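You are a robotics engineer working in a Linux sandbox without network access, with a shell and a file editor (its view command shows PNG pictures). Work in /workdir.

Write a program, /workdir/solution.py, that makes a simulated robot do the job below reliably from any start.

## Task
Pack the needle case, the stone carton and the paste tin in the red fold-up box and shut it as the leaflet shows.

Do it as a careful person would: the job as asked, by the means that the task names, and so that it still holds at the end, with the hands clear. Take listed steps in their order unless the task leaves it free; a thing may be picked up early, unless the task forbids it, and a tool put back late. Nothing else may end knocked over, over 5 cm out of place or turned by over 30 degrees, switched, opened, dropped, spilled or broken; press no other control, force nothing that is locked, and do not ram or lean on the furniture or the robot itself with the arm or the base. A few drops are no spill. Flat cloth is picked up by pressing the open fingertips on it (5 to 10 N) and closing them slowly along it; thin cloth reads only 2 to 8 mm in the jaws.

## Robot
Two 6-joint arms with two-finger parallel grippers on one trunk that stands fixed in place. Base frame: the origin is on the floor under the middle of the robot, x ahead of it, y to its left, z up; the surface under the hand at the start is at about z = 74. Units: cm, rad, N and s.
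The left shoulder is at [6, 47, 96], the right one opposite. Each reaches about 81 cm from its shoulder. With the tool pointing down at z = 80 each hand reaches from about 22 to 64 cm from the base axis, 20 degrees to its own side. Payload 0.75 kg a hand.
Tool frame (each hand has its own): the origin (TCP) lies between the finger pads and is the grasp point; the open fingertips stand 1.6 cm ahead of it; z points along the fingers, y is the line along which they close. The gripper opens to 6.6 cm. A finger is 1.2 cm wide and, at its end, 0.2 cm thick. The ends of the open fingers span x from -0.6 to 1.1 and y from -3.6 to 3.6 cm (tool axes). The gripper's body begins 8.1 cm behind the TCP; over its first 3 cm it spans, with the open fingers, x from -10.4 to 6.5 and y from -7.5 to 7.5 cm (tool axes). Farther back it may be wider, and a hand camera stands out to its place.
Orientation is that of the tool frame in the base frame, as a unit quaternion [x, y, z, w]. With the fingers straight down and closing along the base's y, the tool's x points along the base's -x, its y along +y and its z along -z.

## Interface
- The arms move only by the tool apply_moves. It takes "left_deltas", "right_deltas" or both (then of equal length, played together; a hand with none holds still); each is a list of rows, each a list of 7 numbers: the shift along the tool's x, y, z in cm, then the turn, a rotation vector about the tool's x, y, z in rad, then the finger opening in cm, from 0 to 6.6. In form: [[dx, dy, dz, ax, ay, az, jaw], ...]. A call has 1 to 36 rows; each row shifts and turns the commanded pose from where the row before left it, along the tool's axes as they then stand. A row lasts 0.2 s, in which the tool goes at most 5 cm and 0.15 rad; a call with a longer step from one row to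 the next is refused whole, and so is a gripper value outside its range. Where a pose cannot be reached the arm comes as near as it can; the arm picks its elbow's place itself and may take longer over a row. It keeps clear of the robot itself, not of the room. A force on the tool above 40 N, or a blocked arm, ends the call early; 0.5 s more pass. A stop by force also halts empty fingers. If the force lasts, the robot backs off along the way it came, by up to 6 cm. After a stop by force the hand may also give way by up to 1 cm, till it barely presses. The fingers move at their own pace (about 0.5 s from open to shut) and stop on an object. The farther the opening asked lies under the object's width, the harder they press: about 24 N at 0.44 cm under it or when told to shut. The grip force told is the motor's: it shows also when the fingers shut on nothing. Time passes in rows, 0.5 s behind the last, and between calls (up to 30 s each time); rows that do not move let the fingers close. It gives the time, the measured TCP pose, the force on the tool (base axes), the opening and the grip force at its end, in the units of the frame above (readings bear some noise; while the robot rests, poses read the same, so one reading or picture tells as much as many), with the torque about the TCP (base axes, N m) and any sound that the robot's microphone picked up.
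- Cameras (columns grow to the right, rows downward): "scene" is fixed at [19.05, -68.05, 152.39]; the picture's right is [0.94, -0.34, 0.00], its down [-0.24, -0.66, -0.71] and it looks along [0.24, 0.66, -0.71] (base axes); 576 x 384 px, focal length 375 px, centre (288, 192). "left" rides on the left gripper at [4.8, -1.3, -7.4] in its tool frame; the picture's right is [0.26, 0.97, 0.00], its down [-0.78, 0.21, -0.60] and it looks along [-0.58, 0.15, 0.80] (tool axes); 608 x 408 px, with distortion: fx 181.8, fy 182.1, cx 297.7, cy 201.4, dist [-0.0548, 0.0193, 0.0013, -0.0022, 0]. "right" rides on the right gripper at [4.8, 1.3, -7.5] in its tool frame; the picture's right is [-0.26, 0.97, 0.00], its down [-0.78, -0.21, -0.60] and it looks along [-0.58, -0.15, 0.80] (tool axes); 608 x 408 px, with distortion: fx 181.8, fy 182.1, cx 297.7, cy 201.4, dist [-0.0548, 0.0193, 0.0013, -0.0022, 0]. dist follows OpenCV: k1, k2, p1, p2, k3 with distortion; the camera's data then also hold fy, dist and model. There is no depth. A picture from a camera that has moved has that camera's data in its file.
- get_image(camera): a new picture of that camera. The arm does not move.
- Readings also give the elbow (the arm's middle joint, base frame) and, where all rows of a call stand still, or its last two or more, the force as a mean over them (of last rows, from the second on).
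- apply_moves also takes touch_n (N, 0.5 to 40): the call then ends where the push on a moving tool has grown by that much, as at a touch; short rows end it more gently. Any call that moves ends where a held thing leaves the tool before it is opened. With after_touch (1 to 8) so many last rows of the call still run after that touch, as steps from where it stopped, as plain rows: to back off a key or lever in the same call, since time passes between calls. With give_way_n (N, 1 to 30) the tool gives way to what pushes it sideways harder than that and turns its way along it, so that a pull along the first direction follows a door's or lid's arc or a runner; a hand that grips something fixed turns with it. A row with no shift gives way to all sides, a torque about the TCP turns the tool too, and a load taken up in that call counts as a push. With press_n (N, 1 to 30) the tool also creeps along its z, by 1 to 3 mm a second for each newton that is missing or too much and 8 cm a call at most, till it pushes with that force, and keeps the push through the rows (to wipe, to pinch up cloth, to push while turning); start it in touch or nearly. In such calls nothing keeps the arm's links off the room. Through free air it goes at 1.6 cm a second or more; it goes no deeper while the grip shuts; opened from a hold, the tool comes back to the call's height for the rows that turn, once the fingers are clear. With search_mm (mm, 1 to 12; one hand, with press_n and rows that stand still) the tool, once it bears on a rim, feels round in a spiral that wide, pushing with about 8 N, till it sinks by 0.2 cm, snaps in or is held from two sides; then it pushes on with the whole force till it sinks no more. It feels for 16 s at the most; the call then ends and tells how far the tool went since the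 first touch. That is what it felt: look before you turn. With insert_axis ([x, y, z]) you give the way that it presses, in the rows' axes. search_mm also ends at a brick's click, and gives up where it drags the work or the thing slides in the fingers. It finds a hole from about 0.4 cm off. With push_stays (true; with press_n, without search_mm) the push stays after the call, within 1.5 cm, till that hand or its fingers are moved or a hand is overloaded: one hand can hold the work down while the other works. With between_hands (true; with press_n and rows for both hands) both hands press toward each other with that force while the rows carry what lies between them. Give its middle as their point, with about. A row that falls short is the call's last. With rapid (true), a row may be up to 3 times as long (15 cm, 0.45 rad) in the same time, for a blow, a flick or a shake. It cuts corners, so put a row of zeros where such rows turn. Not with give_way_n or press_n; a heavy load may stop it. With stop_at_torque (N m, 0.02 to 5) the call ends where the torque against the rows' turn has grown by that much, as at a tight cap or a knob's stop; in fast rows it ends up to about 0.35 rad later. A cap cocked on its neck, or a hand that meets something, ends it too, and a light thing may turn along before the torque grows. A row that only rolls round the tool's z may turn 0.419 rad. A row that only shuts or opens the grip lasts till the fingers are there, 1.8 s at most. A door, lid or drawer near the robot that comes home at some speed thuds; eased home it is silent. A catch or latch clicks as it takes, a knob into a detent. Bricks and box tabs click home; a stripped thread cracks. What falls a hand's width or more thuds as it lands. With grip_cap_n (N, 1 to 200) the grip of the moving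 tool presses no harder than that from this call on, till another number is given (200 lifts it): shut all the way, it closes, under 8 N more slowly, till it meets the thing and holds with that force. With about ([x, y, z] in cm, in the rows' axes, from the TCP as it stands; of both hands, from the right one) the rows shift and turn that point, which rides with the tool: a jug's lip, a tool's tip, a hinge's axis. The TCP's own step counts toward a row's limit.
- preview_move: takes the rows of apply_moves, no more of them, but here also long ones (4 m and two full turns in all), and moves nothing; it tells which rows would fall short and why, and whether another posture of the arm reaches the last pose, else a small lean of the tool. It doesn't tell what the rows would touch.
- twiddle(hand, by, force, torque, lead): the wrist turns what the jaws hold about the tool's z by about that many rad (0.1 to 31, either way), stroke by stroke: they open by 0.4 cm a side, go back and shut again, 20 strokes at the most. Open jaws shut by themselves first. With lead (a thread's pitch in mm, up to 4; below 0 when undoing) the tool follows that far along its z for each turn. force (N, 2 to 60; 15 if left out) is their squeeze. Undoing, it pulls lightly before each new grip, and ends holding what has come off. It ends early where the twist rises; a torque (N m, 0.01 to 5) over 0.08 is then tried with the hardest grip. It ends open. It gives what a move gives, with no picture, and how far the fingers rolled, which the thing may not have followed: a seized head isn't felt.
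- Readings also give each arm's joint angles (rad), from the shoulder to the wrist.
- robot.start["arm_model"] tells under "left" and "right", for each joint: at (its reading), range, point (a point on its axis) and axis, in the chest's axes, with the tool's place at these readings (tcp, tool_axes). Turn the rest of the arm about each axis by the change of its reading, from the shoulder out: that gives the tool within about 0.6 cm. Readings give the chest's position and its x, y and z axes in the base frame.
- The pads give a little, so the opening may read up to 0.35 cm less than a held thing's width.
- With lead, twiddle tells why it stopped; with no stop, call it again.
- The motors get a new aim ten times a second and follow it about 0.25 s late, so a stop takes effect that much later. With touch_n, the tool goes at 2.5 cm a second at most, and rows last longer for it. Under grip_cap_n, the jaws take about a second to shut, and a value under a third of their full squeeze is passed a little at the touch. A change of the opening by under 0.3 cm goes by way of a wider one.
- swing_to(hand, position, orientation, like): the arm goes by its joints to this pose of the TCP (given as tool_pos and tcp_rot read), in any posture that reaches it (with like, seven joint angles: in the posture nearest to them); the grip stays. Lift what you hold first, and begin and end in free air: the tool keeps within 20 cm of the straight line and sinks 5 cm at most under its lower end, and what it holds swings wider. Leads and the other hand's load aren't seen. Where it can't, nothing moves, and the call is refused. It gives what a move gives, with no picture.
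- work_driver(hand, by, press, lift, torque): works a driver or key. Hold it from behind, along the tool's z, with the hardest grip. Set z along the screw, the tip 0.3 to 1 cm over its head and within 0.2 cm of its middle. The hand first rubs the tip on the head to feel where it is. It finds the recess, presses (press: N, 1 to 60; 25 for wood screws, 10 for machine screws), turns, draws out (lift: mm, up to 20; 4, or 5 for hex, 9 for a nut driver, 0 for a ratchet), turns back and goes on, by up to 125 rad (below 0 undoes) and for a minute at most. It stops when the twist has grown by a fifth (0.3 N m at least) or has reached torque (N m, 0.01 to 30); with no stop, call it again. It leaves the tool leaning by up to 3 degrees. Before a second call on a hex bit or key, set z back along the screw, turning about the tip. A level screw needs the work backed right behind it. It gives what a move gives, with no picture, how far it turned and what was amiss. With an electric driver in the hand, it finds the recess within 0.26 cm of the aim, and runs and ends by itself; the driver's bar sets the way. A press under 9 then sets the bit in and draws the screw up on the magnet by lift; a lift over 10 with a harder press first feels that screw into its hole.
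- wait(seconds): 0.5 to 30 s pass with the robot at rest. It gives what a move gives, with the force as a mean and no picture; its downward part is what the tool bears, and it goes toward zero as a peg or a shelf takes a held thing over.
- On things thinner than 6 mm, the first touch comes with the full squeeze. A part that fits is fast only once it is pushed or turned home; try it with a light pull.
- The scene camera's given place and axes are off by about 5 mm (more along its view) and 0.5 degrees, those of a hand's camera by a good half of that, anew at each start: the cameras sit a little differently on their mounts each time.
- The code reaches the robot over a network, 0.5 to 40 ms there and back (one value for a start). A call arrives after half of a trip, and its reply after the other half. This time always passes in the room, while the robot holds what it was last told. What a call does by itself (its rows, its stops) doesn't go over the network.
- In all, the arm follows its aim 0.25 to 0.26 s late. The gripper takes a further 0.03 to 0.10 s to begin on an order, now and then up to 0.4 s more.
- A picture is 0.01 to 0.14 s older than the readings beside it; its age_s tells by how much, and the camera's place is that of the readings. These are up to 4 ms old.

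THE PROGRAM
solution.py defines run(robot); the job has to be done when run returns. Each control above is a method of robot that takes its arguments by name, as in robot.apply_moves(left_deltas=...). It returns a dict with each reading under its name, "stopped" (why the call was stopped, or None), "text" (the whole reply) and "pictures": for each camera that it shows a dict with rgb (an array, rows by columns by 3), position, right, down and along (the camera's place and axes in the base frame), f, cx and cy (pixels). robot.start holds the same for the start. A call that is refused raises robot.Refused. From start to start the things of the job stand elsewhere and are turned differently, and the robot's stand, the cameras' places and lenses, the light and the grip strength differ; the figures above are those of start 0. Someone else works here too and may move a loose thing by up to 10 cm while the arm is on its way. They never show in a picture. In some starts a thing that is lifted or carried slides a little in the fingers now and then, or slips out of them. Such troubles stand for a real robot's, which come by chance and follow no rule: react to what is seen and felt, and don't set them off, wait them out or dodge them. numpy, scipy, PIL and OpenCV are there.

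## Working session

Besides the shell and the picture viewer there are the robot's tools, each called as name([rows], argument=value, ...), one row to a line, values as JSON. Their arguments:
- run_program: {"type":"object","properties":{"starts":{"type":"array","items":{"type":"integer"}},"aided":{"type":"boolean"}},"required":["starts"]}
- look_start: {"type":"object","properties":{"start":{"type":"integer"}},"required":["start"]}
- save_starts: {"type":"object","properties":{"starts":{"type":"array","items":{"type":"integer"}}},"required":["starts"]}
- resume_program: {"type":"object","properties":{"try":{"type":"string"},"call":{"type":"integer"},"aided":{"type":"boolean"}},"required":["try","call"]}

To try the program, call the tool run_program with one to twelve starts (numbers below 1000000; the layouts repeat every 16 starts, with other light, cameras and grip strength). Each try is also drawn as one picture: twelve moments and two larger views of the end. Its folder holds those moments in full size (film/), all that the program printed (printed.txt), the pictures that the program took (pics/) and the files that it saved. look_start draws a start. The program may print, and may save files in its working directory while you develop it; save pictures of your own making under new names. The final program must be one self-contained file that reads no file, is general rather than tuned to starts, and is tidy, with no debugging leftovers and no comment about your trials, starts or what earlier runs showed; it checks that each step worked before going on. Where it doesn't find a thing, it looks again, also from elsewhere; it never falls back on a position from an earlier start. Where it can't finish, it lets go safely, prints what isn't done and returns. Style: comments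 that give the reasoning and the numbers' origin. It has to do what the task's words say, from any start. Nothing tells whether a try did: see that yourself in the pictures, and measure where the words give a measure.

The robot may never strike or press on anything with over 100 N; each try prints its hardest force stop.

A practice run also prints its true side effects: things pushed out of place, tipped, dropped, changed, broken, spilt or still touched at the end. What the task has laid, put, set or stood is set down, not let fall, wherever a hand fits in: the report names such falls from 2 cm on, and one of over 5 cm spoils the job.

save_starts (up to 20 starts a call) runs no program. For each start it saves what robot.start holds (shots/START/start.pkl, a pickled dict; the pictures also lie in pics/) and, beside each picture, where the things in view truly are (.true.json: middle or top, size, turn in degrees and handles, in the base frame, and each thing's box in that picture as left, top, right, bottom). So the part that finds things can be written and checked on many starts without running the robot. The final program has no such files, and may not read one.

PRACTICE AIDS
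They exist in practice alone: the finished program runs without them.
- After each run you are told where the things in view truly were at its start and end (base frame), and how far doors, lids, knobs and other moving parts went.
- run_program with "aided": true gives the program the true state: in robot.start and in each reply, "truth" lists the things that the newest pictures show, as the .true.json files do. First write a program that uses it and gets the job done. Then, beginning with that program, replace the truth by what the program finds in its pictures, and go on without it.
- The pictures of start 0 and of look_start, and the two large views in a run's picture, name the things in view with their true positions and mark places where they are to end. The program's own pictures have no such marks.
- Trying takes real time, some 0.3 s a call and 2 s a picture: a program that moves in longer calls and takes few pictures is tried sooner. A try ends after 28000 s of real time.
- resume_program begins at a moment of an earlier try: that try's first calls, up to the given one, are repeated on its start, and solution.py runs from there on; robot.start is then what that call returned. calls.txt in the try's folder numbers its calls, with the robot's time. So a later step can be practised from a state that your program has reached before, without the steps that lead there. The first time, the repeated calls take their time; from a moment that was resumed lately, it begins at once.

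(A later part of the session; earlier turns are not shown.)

View /workdir/v/a.png

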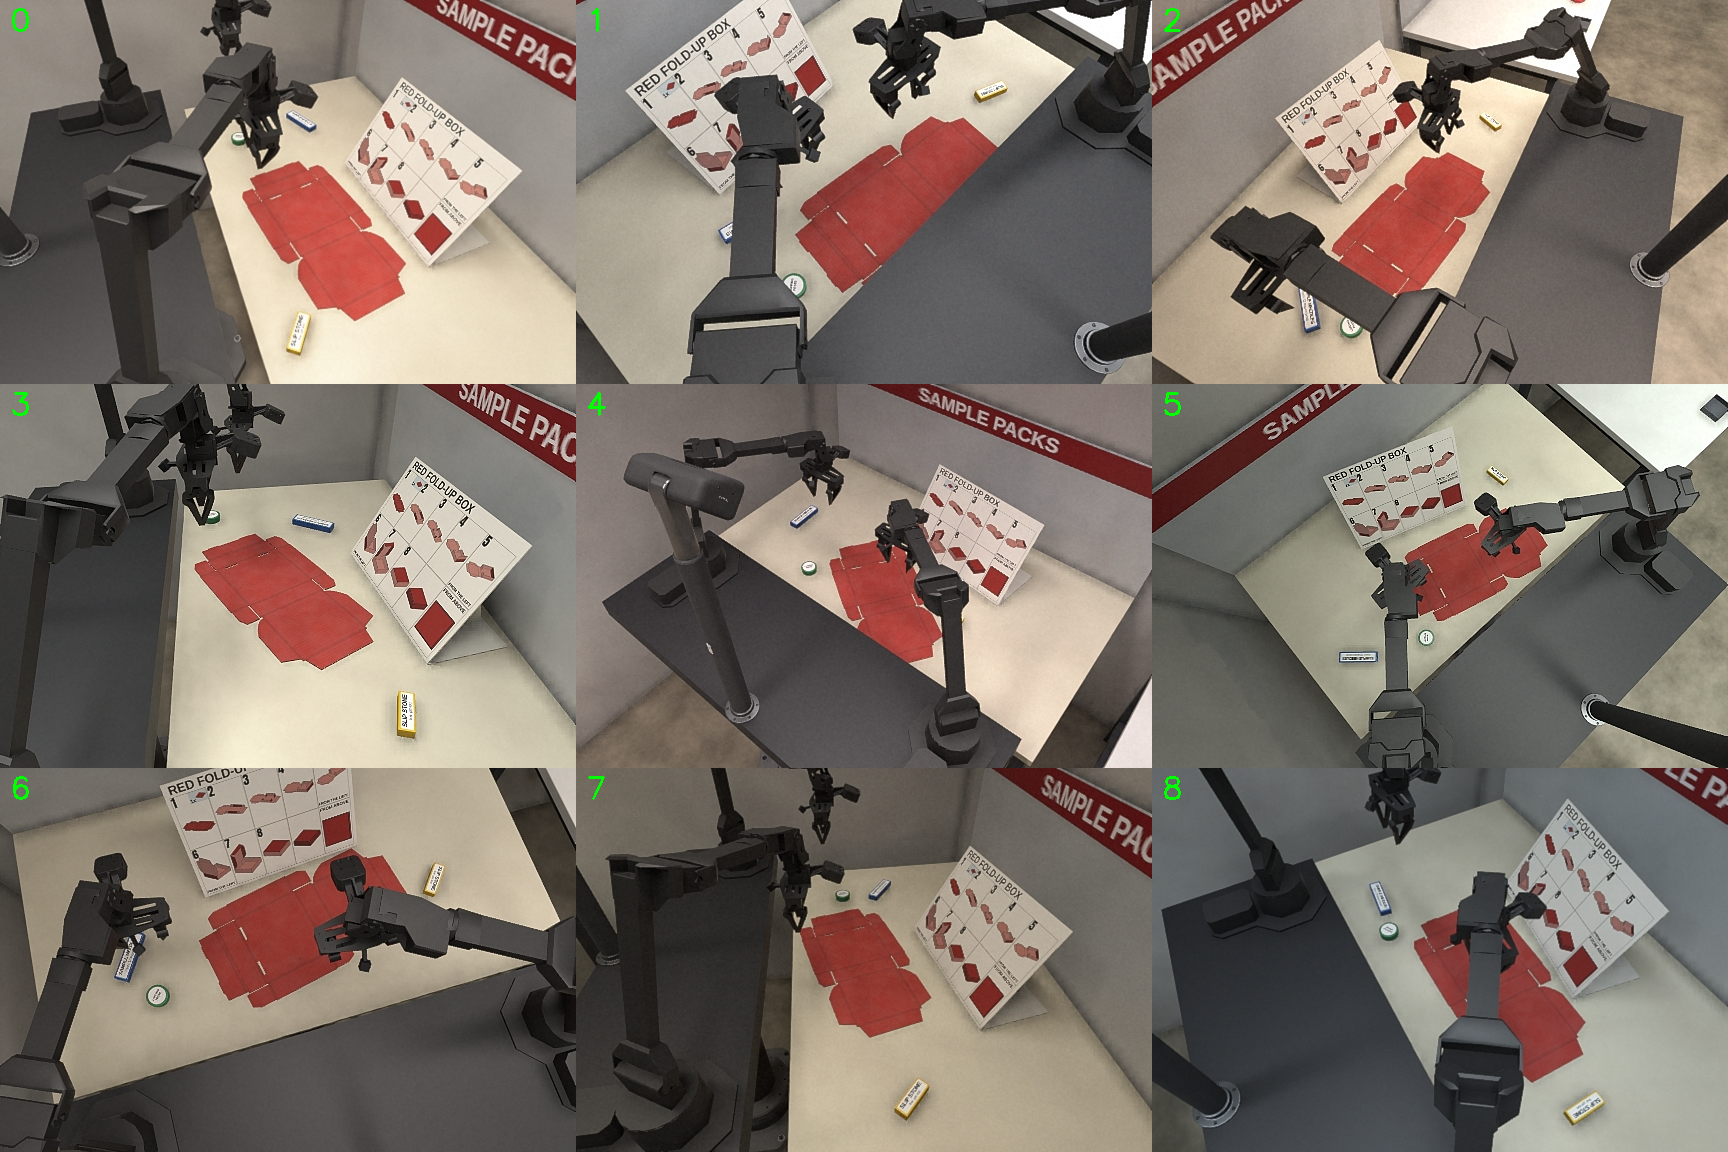

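View /workdir/v/s0.png

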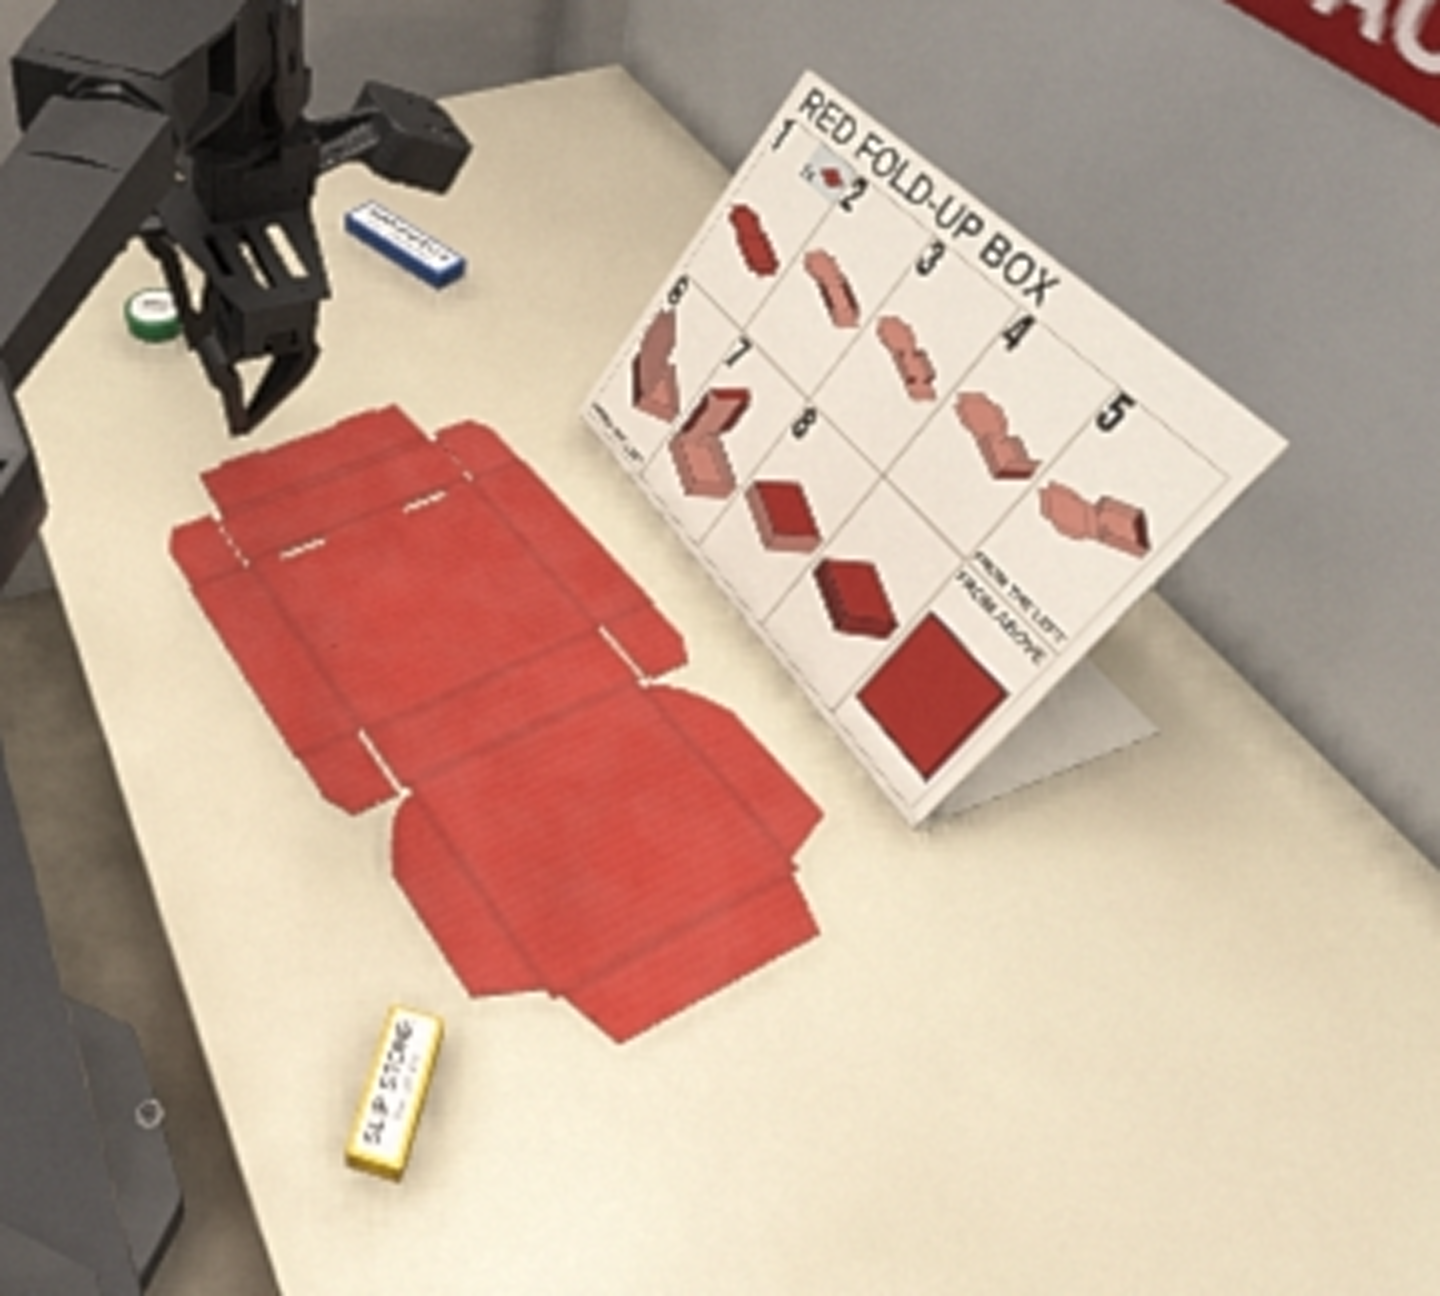

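View /workdir/v/r0.png

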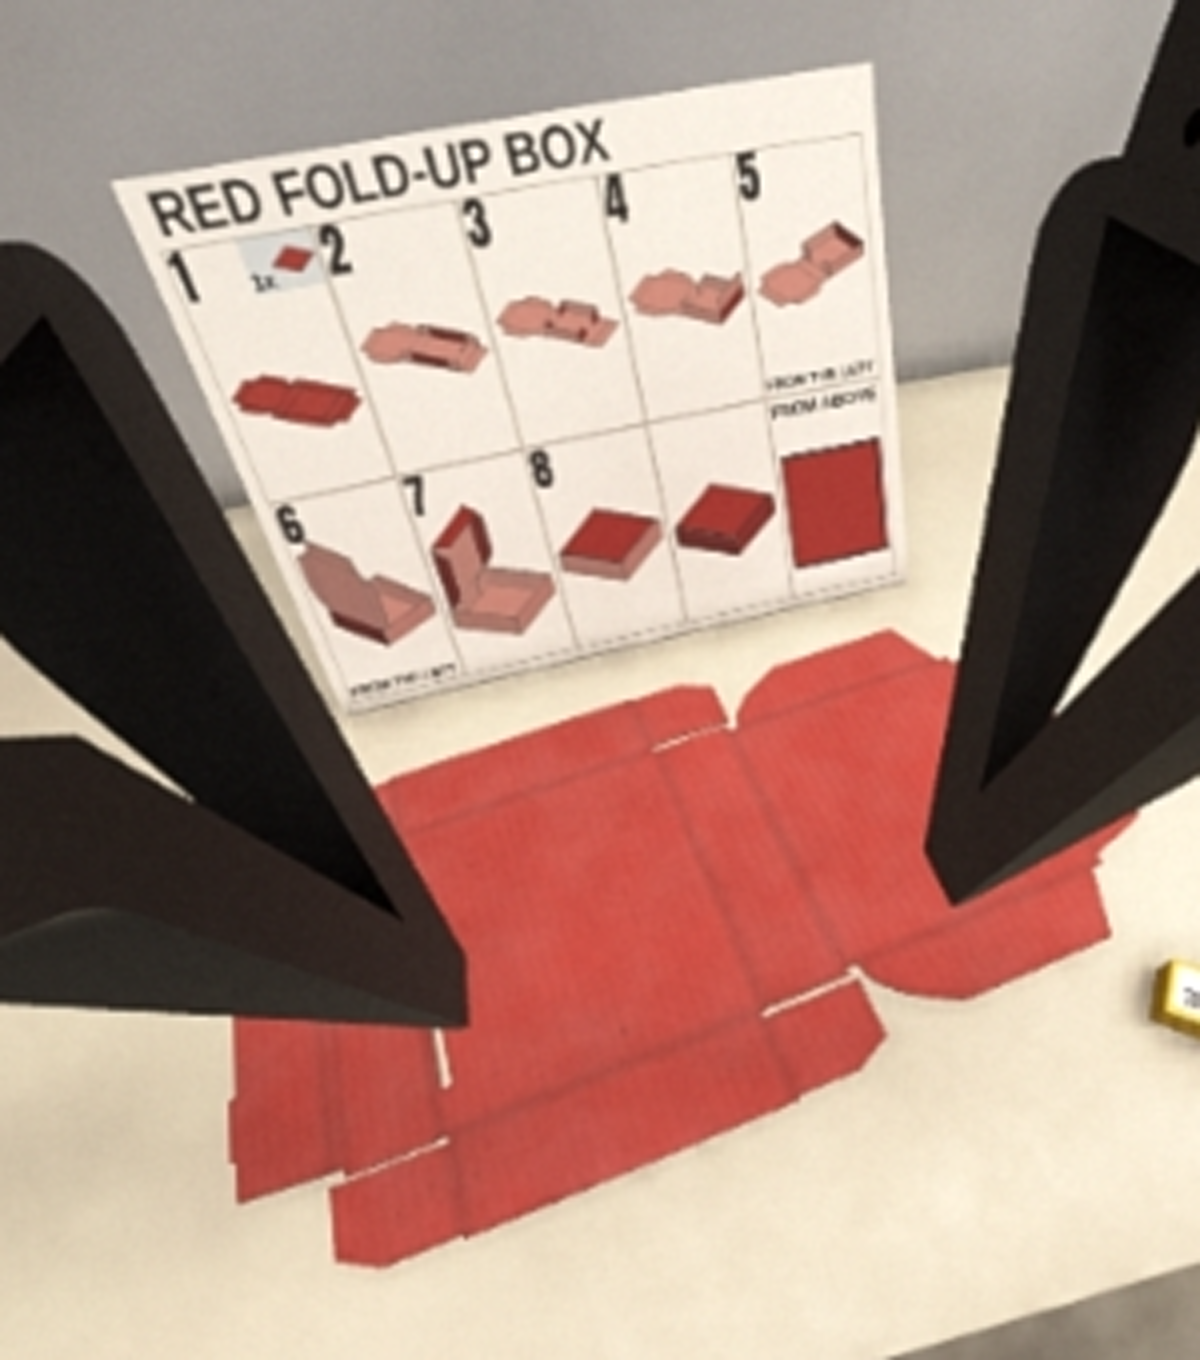

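View /workdir/v/b.png

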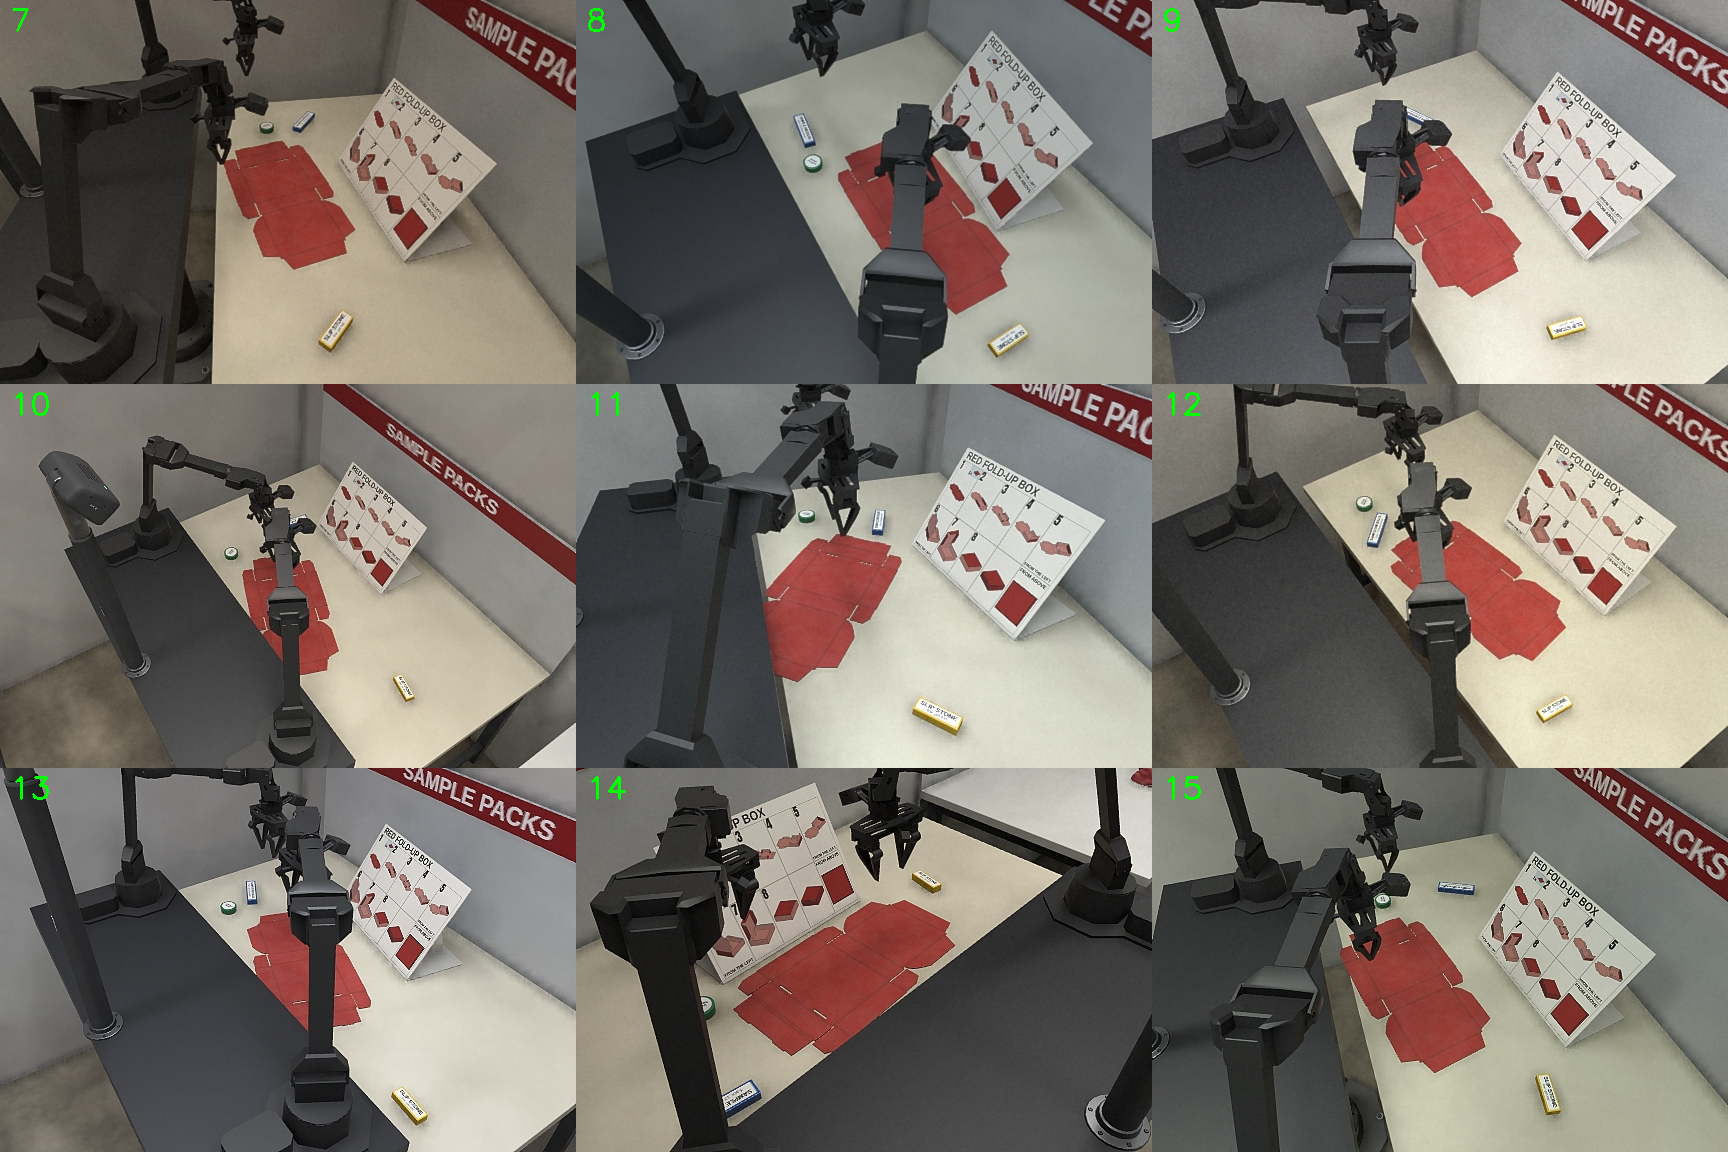

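```bash
cd /workdir; python3 - <<'E'
import pickle, json, cv2, numpy as np
np.set_printoptions(precision=2,suppress=True)
from collections import defaultdict
D=defaultdict(list)
for i in range(16):
    t={}
    for c in ['scene','left','right']:
        for x in json.load(open(f'shots/{i}/pics/000_{c}.true.json'))['things']: t[x['name']]=x
    b=t['red fold-up box']
    # axis from the hinges
    ax=[x for n,x in t.items() if n.endswith('front wall')]
    a=np.radians(b['yaw'])
    R=np.array([[np.cos(a),np.sin(a)],[-np.sin(a),np.cos(a)]])
    print(i,len(t),[n[16:] for n in t if n.startswith('red')] if i<3 else '')
    for n,x in t.items():
        if 'pivot' in x:
            row=list(R@(np.array(x['centre'][:2])-b['centre'][:2]))+list(R@(np.array(x['pivot'][:2])-b['centre'][:2]))+list(R@np.array(x['axis'][:2]))
            row+= list(R@(np.array(x['handles'][0][:2])-b['centre'][:2])) if 'handles' in x else [0,0]
            D[n].append(row)
for n,v in D.items():
    v=np.array(v); print(n,len(v),v.mean(0),v.std(0).max())
E
```

```text
0 16 ['inside', '', 'right side', 'right back ear', 'back wall', 'right lid wing', 'right front ear', 'inner wall', 'wall top', 'lid', 'front wall', 'left back ear', 'left side']
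1 16 ['inside', '', 'left back ear', 'back wall', 'left side', 'left lid wing', 'lid', 'inner wall', 'wall top', 'left front ear', 'front wall', 'lid flap', 'right front ear']
2 16 ['inside', '', 'lid', 'back wall', 'right lid wing', 'right back ear', 'left lid wing', 'lid flap', 'left back ear', 'inner wall', 'right side', 'wall top', 'left side']
3 16 
4 16 
5 16 
6 16 
7 16 
8 16 
9 16 
10 16 
11 16 
12 16 
13 16 
14 16 
15 16 
red fold-up box right side 13 [11.57 -0.01  9.14 -0.01 -0.   -1.    0.    0.  ] 0.0737474469076988
red fold-up box right back ear 14 [11.56 11.   11.63  8.31  1.   -0.   11.13 13.06] 0.09019928263551652
red fold-up box back wall 16 [ 0.02 11.08  0.02  8.67  1.   -0.    0.    0.  ] 0.06236373009512243
red fold-up box right lid wing 15 [10.58 21.92  8.75 21.62 -0.   -1.   11.94 23.01] 0.12665762262995586
red fold-up box right front ear 13 [ 11.55 -11.26  11.61  -8.31  -1.     0.    11.12 -13.52] 0.09038965409242113
red fold-up box inner wall 15 [ -0.03 -16.51  -0.01 -14.15  -1.     0.    -0.01 -18.07] 0.1128073646769176
red fold-up box wall top 16 [ -0.01 -13.81  -0.01 -13.45  -1.     0.     0.     0.  ] 0.08248104985384391
red fold-up box lid 15 [ 0.03 21.63  0.02 13.47  1.   -0.    0.    0.  ] 0.10110781254624053
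red fold-up box front wall 12 [  0.02 -11.07   0.02  -8.65  -1.     0.     0.     0.  ] 0.07154506578716388
red fold-up box left back ear 10 [-11.51  11.05 -11.6    8.36   1.    -0.   -10.53  13.1 ] 0.06413450455851179
red fold-up box left side 11 [-11.56   0.02  -9.14   0.02   0.     1.     0.     0.  ] 0.04618486188668995
red fold-up box left lid wing 8 [-10.47  21.98  -8.61  21.69   0.     1.   -11.82  23.08] 0.13124704256785116
red fold-up box left front ear 10 [-11.55 -11.25 -11.62  -8.3   -1.     0.   -10.6  -13.52] 0.08518955489125984
red fold-up box lid flap 8 [ 0.08 31.73  0.05 29.75  1.   -0.    0.06 32.96] 0.19590254745057215
```

```bash
cd /workdir; python3 -V; python3 -c "import mujoco" ; python3 -c "import matplotlib"; python3 -c "import numba"; python3 -c "import skimage"; which gcc g++ cc
cat > solution.py <<'E'
import numpy as np, os, sys, time
from scipy.spatial.transform import Rotation as Rot
np.set_printoptions(precision=2,suppress=True,linewidth=200)
def run(robot):
    print(os.getcwd(), os.listdir('.'), os.path.exists('/workdir/solution.py'), [a for a in dir(robot) if not a.startswith('_')])
    s=robot.start
    cmd={h:[np.array(s[h+'_tool_pos'],float),Rot.from_quat(s[h+'_tcp_rot'])] for h in ('left','right')}
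    def go(h,p,R,jaw=6.6,step=3,still=0,**kw):
        p0,R0=cmd[h]; p=np.array(p,float)
        rv=(R0.inv()*R).as_rotvec()
        n=int(max(1,np.ceil(np.linalg.norm(p-p0)/step),np.ceil(np.linalg.norm(rv)/0.14)))
        rows=[];Rc=R0
        for i in range(n):
            rows.append([*Rc.inv().apply((p-p0)/n),*(rv/n),jaw]); Rc=Rc*Rot.from_rotvec(rv/n)
        rows+= [[0]*6+[jaw]]*still
        r=robot.apply_moves(**{h+'_deltas':[[float(x) for x in q] for q in rows]},**kw)
        cmd[h]=[p,R]
        print(h,'t',r['t'],'cmd',p,'err',np.array(r[h+'_tool_pos'])-p,'rot',np.degrees((Rot.from_quat(r[h+'_tcp_rot'])*R.inv()).as_rotvec()),'F',r[h+'_wrist_force'],r['stopped'],list(r['pictures']) if 'pictures' in r else None)
        return r
    D=Rot.from_quat([0,1,0,0])
    for i in range(3): r=go('right',cmd['right'][0],cmd['right'][1])
    print(r['text']); print(r.keys())
    go('right',[45,-10,100],D)
    go('right',[45,-10,100],D)
    go('right',[45,-10,100],D,still=5)
    r=robot.get_image(camera='right'); print(r['text']); print(r.keys())
    go('right',[55,-3,93],Rot.from_euler('y',-20,degrees=True)*D)
    robot.get_image(camera='right')
    go('right',[55,-14,93],Rot.from_euler('y',-20,degrees=True)*D)
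    robot.get_image(camera='right')
    go('right',[55,6,93],Rot.from_euler('y',-20,degrees=True)*D)
    robot.get_image(camera='right')
    go('right',[42,-10,92],D,jaw=0)
    robot.get_image(camera='right')
    go('right',[42,-25,85],D,jaw=0)
    robot.get_image(camera='right')
    go('left',[40,12,85],D,jaw=0)
    robot.get_image(camera='left')
    robot.get_image(camera='scene')
    for d in ([0.3,0,0],[0.3,0,0],[0.3,0,0],[-.3,0,0],[-.3,0,0],[-.3,0,0],[0,.3,0],[0,.3,0],[0,.3,0],[0,-.3,0],[0,-.3,0],[0,-.3,0],[0,0,.3],[0,0,.3],[0,0,.3],[0,0,-.3],[0,0,-.3],[0,0,-.3]):
        go('left',cmd['left'][0]+d,D,jaw=0)
    go('left',[45,0,78],D,jaw=0)
    r=go('left',[45,0,72],D,jaw=0,touch_n=5)
    print(r['text'])
    r=go('left',[45,0,72],D,jaw=0)
    print(r['text'])
    robot.get_image(camera='left')
    robot.get_image(camera='right')
    r=robot.get_image(camera='scene')
    print(r.get('truth'))
E
```

```text
Python 3.13.15Traceback (most recent call last):
  File "<string>", line 1, in <module>
    import matplotlib
ModuleNotFoundError: No module named 'matplotlib'
Traceback (most recent call last):
  File "<string>", line 1, in <module>
    import numba
ModuleNotFoundError: No module named 'numba'
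Traceback (most recent call last):
  File "<string>", line 1, in <module>
    import skimage
ModuleNotFoundError: No module named 'skimage'
which: no gcc in (/usr/local/sbin:/usr/local/bin:/usr/sbin:/usr/bin:/sbin:/bin)
which: no g++ in (/usr/local/sbin:/usr/local/bin:/usr/sbin:/usr/bin:/sbin:/bin)
which: no cc in (/usr/local/sbin:/usr/local/bin:/usr/sbin:/usr/bin:/sbin:/bin)
```

run_program(starts=[0], aided=true)

```text
start 0: the program ran to its end; ended at 34 s after 44 calls; force stops 0; side effects: none; picture: runs/002_start0/film.png
truly, at the start (base frame, cm): needle case middle [61.8, 35.8, 74.9], turned -69.0 degrees; red fold-up box inside top [47.6, -3.3, 74.3], turned -172.0 degrees; stone carton middle [32.8, -36.1, 75.0], turned 52.0 degrees; paste tin middle [38.5, 33.5, 75.0], turned -27.0 degrees; red fold-up box middle [47.5, -3.1, 74.1], turned -172.0 degrees; red fold-up box right side middle [36.1, -4.7, 74.1], turned to 0.0 degrees (shut 90.0, open 0.0); red fold-up box right back ear middle [37.6, -15.6, 74.1], turned to 0.0 degrees (shut 90.0, open 0.0); red fold-up box back wall middle [49.1, -14.1, 74.1], turned to -0.0 degrees (shut 90.0, open 0.0); red fold-up box right lid wing middle [40.1, -26.3, 74.1], turned to 0.0 degrees (shut 90.0, open 0.0); red fold-up box right front ear middle [34.5, 6.4, 74.1], turned to -0.0 degrees (shut 90.0, open 0.0); red fold-up box inner wall middle [45.3, 13.2, 74.1], turned to 0.0 degrees (shut 90.0, open 0.0); red fold-up box wall top middle [45.6, 10.5, 74.1], turned to -0.0 degrees (shut 90.0, open 0.0); red fold-up box lid middle [50.5, -24.6, 74.1], turned to 0.0 degrees (shut 90.0, open 0.0); red fold-up box front wall middle [46.0, 7.8, 74.1], turned to -0.0 degrees (shut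 90.0, open 0.0); red fold-up box left back ear middle [60.5, -12.5, 74.1], turned to 0.0 degrees (shut 90.0, open 0.0); red fold-up box left side middle [59.0, -1.5, 74.1], turned to 0.0 degrees (shut 90.0, open 0.0)
truly, at the end (base frame, cm): needle case middle [61.8, 35.8, 74.9], turned -69.0 degrees; red fold-up box inside top [47.6, -3.3, 74.3], turned -172.0 degrees; stone carton middle [32.8, -36.1, 75.0], turned 52.0 degrees; paste tin middle [38.5, 33.5, 75.0], turned -27.0 degrees; red fold-up box middle [47.5, -3.1, 74.1], turned -172.0 degrees; red fold-up box front wall middle [46.0, 7.8, 74.1], turned to -0.0 degrees (shut 90.0, open 0.0); red fold-up box wall top middle [45.6, 10.5, 74.1], turned to -0.0 degrees (shut 90.0, open 0.0); red fold-up box right side middle [36.1, -4.7, 74.1], turned to 0.0 degrees (shut 90.0, open 0.0); red fold-up box right front ear middle [34.5, 6.4, 74.1], turned to -0.0 degrees (shut 90.0, open 0.0); red fold-up box inner wall middle [45.3, 13.2, 74.1], turned to 0.0 degrees (shut 90.0, open 0.0); red fold-up box left side middle [59.0, -1.5, 74.1], turned to 0.0 degrees (shut 90.0, open 0.0); red fold-up box back wall middle [49.1, -14.1, 74.1], turned to -0.0 degrees (shut 90.0, open 0.0); red fold-up box left front ear middle [57.4, 9.6, 74.1], turned to -0.0 degrees (shut 90.0, open 0.0); red fold-up box right back ear middle [37.6, -15.6, 74.1], turned to 0.0 degrees (shut 90.0, open 0.0); red fold-up box left back ear middle [60.5, -12.5, 74.1], turned to 0.0 degrees (shut 90.0, open 0.0); red fold-up box right lid wing middle [40.1, -26.3, 74.1], turned to 0.0 degrees (shut 90.0, open 0.0)
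truly, parts that move: red fold-up box right side turns from 90 (shut) to 0 (open) degrees: 0 at the start, 0 to 0 on the way, 0 at the end; red fold-up box right back ear turns from 90 (shut) to 0 (open) degrees: 0 at the start, 0 to 0 on the way, 0 at the end; red fold-up box back wall turns from 90 (shut) to 0 (open) degrees: -0 at the start, -0 to -0 on the way, -0 at the end; red fold-up box right lid wing turns from 90 (shut) to 0 (open) degrees: 0 at the start, 0 to 0 on the way, 0 at the end; red fold-up box right front ear turns from 90 (shut) to 0 (open) degrees: -0 at the start, -0 to -0 on the way, -0 at the end; red fold-up box inner wall turns from 90 (shut) to 0 (open) degrees: 0 at the start, 0 to 0 on the way, 0 at the end; red fold-up box wall top turns from 90 (shut) to 0 (open) degrees: -0 at the start, -0 to -0 on the way, -0 at the end; red fold-up box lid turns from 90 (shut) to 0 (open) degrees: 0 at the start, 0 to 0 on the way, 0 at the end
me': 'paste tin', 'centre': [38.5, 33.5, 75.0], 'size': [5.4, 5.4, 2.0], 'yaw': -27.0, 'tilt': 0, 'foot_top_z': [74.0, 76.0]}, {'name': 'red fold-up box', 'centre': [47.5, -3.1, 74.1], 'size': [18.3, 17.3, 0.3], 'yaw': -172.0, 'tilt': 0, 'foot_top_z': [74.0, 74.3]}, {'name': 'red fold-up box front wall', 'centre': [46.0, 7.8, 74.1], 'moves': 'turns', 'axis': [0.99, 0.14, 0.0], 'pivot': [46.3, 5.4, 74.1], 'now': -0.0, 'shut_open': [90.0, 0.0]}, {'name': 'red fold-up box wall top', 'centre': [45.6, 10.5, 74.1], 'moves': 'turns', 'axis': [0.99, 0.14, 0.0], 'pivot': [45.7, 10.2, 74.1], 'now': -0.0, 'shut_open': [90.0, 0.0]}, {'name': 'red fold-up box right side', 'centre': [36.1, -4.7, 74.1], 'moves': 'turns', 'axis': [-0.14, 0.99, 0.0], 'pivot': [38.5, -4.4, 74.1], 'now': 0.0, 'shut_open': [90.0, 0.0]}, {'name':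 'red fold-up box right front ear', 'centre': [34.5, 6.4, 74.1], 'handles': [[34.7, 8.7, 74.1]], 'moves': 'turns', 'axis': [0.99, 0.14, 0.0], 'pivot': [34.9, 3.5, 74.1], 'now': -0.0, 'shut_open': [90.0, 0.0]}, {'name': 'red fold-up box inner wall', 'centre': [45.3, 13.2, 74.1], 'handles': [[45.0, 14.8, 74.1]], 'moves': 'turns', 'axis': [0.99, 0.14, 0.0], 'pivot': [45.6, 10.9, 74.1], 'now': 0.0, 'shut_open': [90.0, 0.0]}, {'name': 'red fold-up box left side', 'centre': [59.0, -1.5, 74.1], 'moves': 'turns', 'axis': [0.14, -0.99, 0.0], 'pivot': [56.6, -1.9, 74.1], 'now': 0.0, 'shut_open': [90.0, 0.0]}, {'name': 'red fold-up box back wall', 'centre': [49.1, -14.1, 74.1], 'moves': 'turns', 'axis': [-0.99, -0.14, 0.0], 'pivot': [48.7, -11.7, 74.1], 'now': -0.0, 'shut_open': [90.0, 0.0]}, {'name': 'red fold-up box left front ear', 'centre': [57.4, 9.6, 74.1], 'handles': [[56.2, 11.7, 74.1]], 'moves': 'turns', 'axis': [0.99, 0.14, 0.0], 'pivot': [57.9, 6.7, 74.1], 'now': -0.0, 'shut_open': [90.0, 0.0]}, {'name': 'red fold-up box right back ear', 'centre': [37.6, -15.6, 74.1], 'handles': [[38.3, -17.6, 74.1]], 'moves': 'turns', 'axis': [-0.99, -0.14, 0.0], 'pivot': [37.2, -13.0, 74.1], 'now': 0.0, 'shut_open': [90.0, 0.0]}, {'name': 'red fold-up box left back ear', 'centre': [60.5, -12.5, 74.1], 'handles': [[59.8, -14.6, 74.1]], 'moves': 'turns', 'axis': [-0.99, -0.14, 0.0], 'pivot': [60.2, -9.8, 74.1], 'now': 0.0, 'shut_open': [90.0, 0.0]}, {'name': 'red fold-up box right lid wing', 'centre': [40.1, -26.3, 74.1], 'handles': [[38.9, -27.6, 74.1]], 'moves': 'turns', 'axis': [-0.14, 0.99, 0.0], 'pivot': [41.9, -25.8, 74.1], 'now': 0.0, 'shut_open': [90.0, 0.0]}]
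```

```bash
cd /workdir; cat > mont.py <<'E'
import sys, cv2, numpy as np
# usage: mont.py out cols scale files...
out,cols,sc=sys.argv[1],int(sys.argv[2]),float(sys.argv[3])
ims=[]
for f in sys.argv[4:]:
    im=cv2.imread(f)
    if '_left' in f or '_right' in f: im=im[::-1,::-1].copy()
    im=cv2.resize(im,None,fx=sc,fy=sc,interpolation=cv2.INTER_CUBIC if sc>1 else cv2.INTER_AREA)
    cv2.putText(im,f.split('/')[-1][:-4],(5,18),0,0.6,(0,255,0),2); ims.append(im)
H=max(i.shape[0] for i in ims);W=max(i.shape[1] for i in ims)
ims=[np.pad(i,((0,H-i.shape[0]),(0,W-i.shape[1]),(0,0))) for i in ims]
while len(ims)%cols: ims.append(np.zeros_like(ims[0]))
cv2.imwrite(out,np.vstack([np.hstack(ims[i:i+cols]) for i in range(0,len(ims),cols)]))
E
cd runs/002_start0/pics; python3 ../../../mont.py /workdir/v/a.png 3 1 008_right.png 010_right.png 012_right.png 014_right.png 017_right.png 021_left.png 047_left.png 022_scene.png 049_scene.png; ls -la ../film
```

```text
total 2692
drwxr-xr-x 2 agent agent   4096 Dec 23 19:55 .
drwxr-xr-x 4 agent agent   4096 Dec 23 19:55 ..
-rw-r--r-- 1 agent agent 253041 Jan  1  1970 00_0s.png
-rw-r--r-- 1 agent agent 206529 Jan  1  1970 01_6s.png
-rw-r--r-- 1 agent agent 206529 Jan  1  1970 02_6s.png
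-rw-r--r-- 1 agent agent 208312 Jan  1  1970 03_13s.png
-rw-r--r-- 1 agent agent 253660 Jan  1  1970 04_17s.png
-rw-r--r-- 1 agent agent 215943 Jan  1  1970 05_22s.png
-rw-r--r-- 1 agent agent 215943 Jan  1  1970 06_22s.png
-rw-r--r-- 1 agent agent 215972 Jan  1  1970 07_27s.png
-rw-r--r-- 1 agent agent 212802 Jan  1  1970 08_33s.png
-rw-r--r-- 1 agent agent 249322 Jan  1  1970 09_34s.png
-rw-r--r-- 1 agent agent 249322 Jan  1  1970 10_34s.png
-rw-r--r-- 1 agent agent 249552 Jan  1  1970 11_34s.png
```

View /workdir/v/a.png

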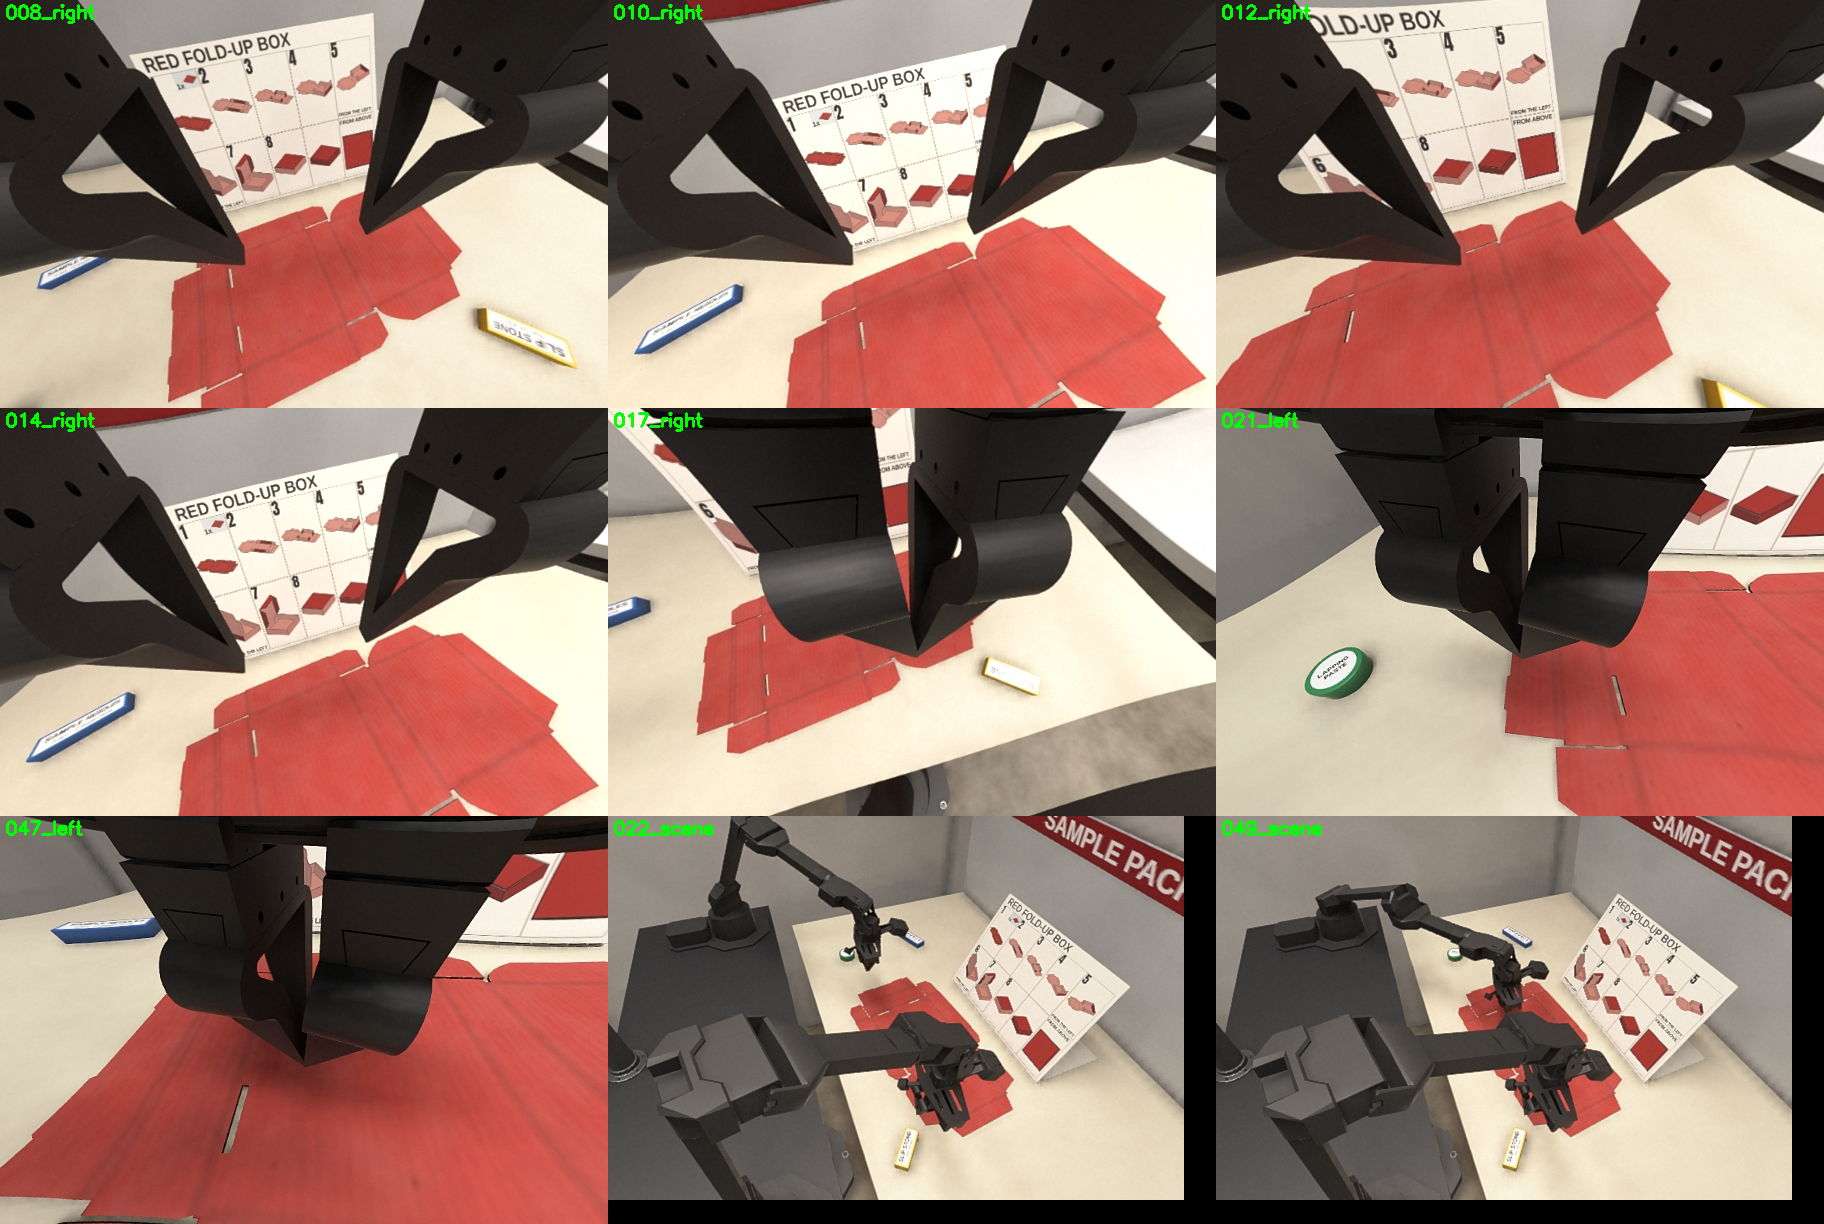

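View /workdir/runs/002_start0/film.png

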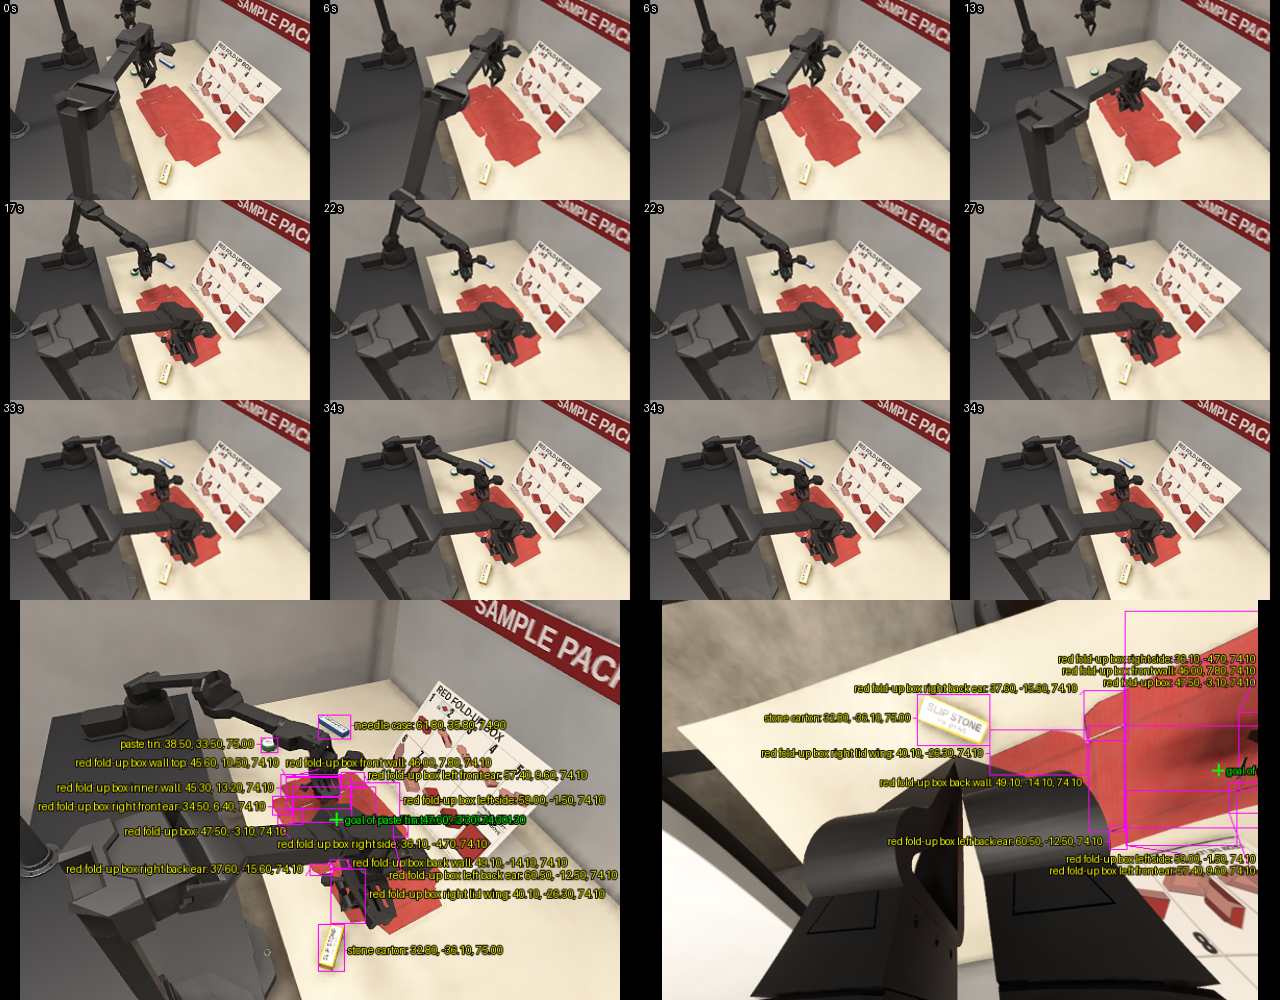

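```bash
cd /workdir; cat > rect.py <<'E'
import pickle, json, cv2, numpy as np
def project(p,P):
    d=P-np.array(p['position']); 
    x=d@np.array(p['right']);y=d@np.array(p['down']);z=d@np.array(p['along'])
    z=np.where(z>1e-3,z,1e-3)
    x=x/z;y=y/z
    if 'dist' in p:
        k1,k2,p1,p2,k3=p['dist']; r2=np.minimum(x*x+y*y,6); g=1+k1*r2+k2*r2*r2
        x,y=x*g+2*p1*x*y+p2*(r2+2*x*x), y*g+p1*(r2+2*y*y)+2*p2*x*y
    return np.stack([p['f']*x+p['cx'],p.get('fy',p['f'])*y+p['cy']],-1)
def truth(i):
    t={}
    for c in ['scene','left','right']:
        for x in json.load(open(f'shots/{i}/pics/000_{c}.true.json'))['things']: t[x['name']]=x
    return t
def load(i): return pickle.load(open(f'shots/{i}/start.pkl','rb'))
E
python3 - <<'E'
from rect import *
ims=[]
for i in range(16):
    s=load(i);p=s['pictures']['scene']
    X,Y=np.meshgrid(np.arange(100,0,-.3),np.arange(75,-75,-.3),indexing='ij')
    uv=project(p,np.stack([X,Y,74+0*X],-1)).astype(np.float32)
    im=cv2.remap(p['rgb'][:,:,::-1],uv[...,0],uv[...,1],cv2.INTER_LINEAR)
    for x in range(10,100,10): cv2.line(im,(0,int((100-x)/.3)),(500,int((100-x)/.3)),(0,160,0),1); cv2.putText(im,str(x),(0,int((100-x)/.3)),0,.4,(0,255,0))
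    for y in range(-60,70,20): cv2.line(im,(int((75-y)/.3),0),(int((75-y)/.3),400),(0,160,0),1)
    cv2.putText(im,str(i),(30,30),0,1,(0,255,255),2)
    ims.append(im)
cv2.imwrite('v/a.png',np.vstack([np.hstack(ims[i:i+4]) for i in range(0,16,4)]))
E
```

```text
(no output)
```

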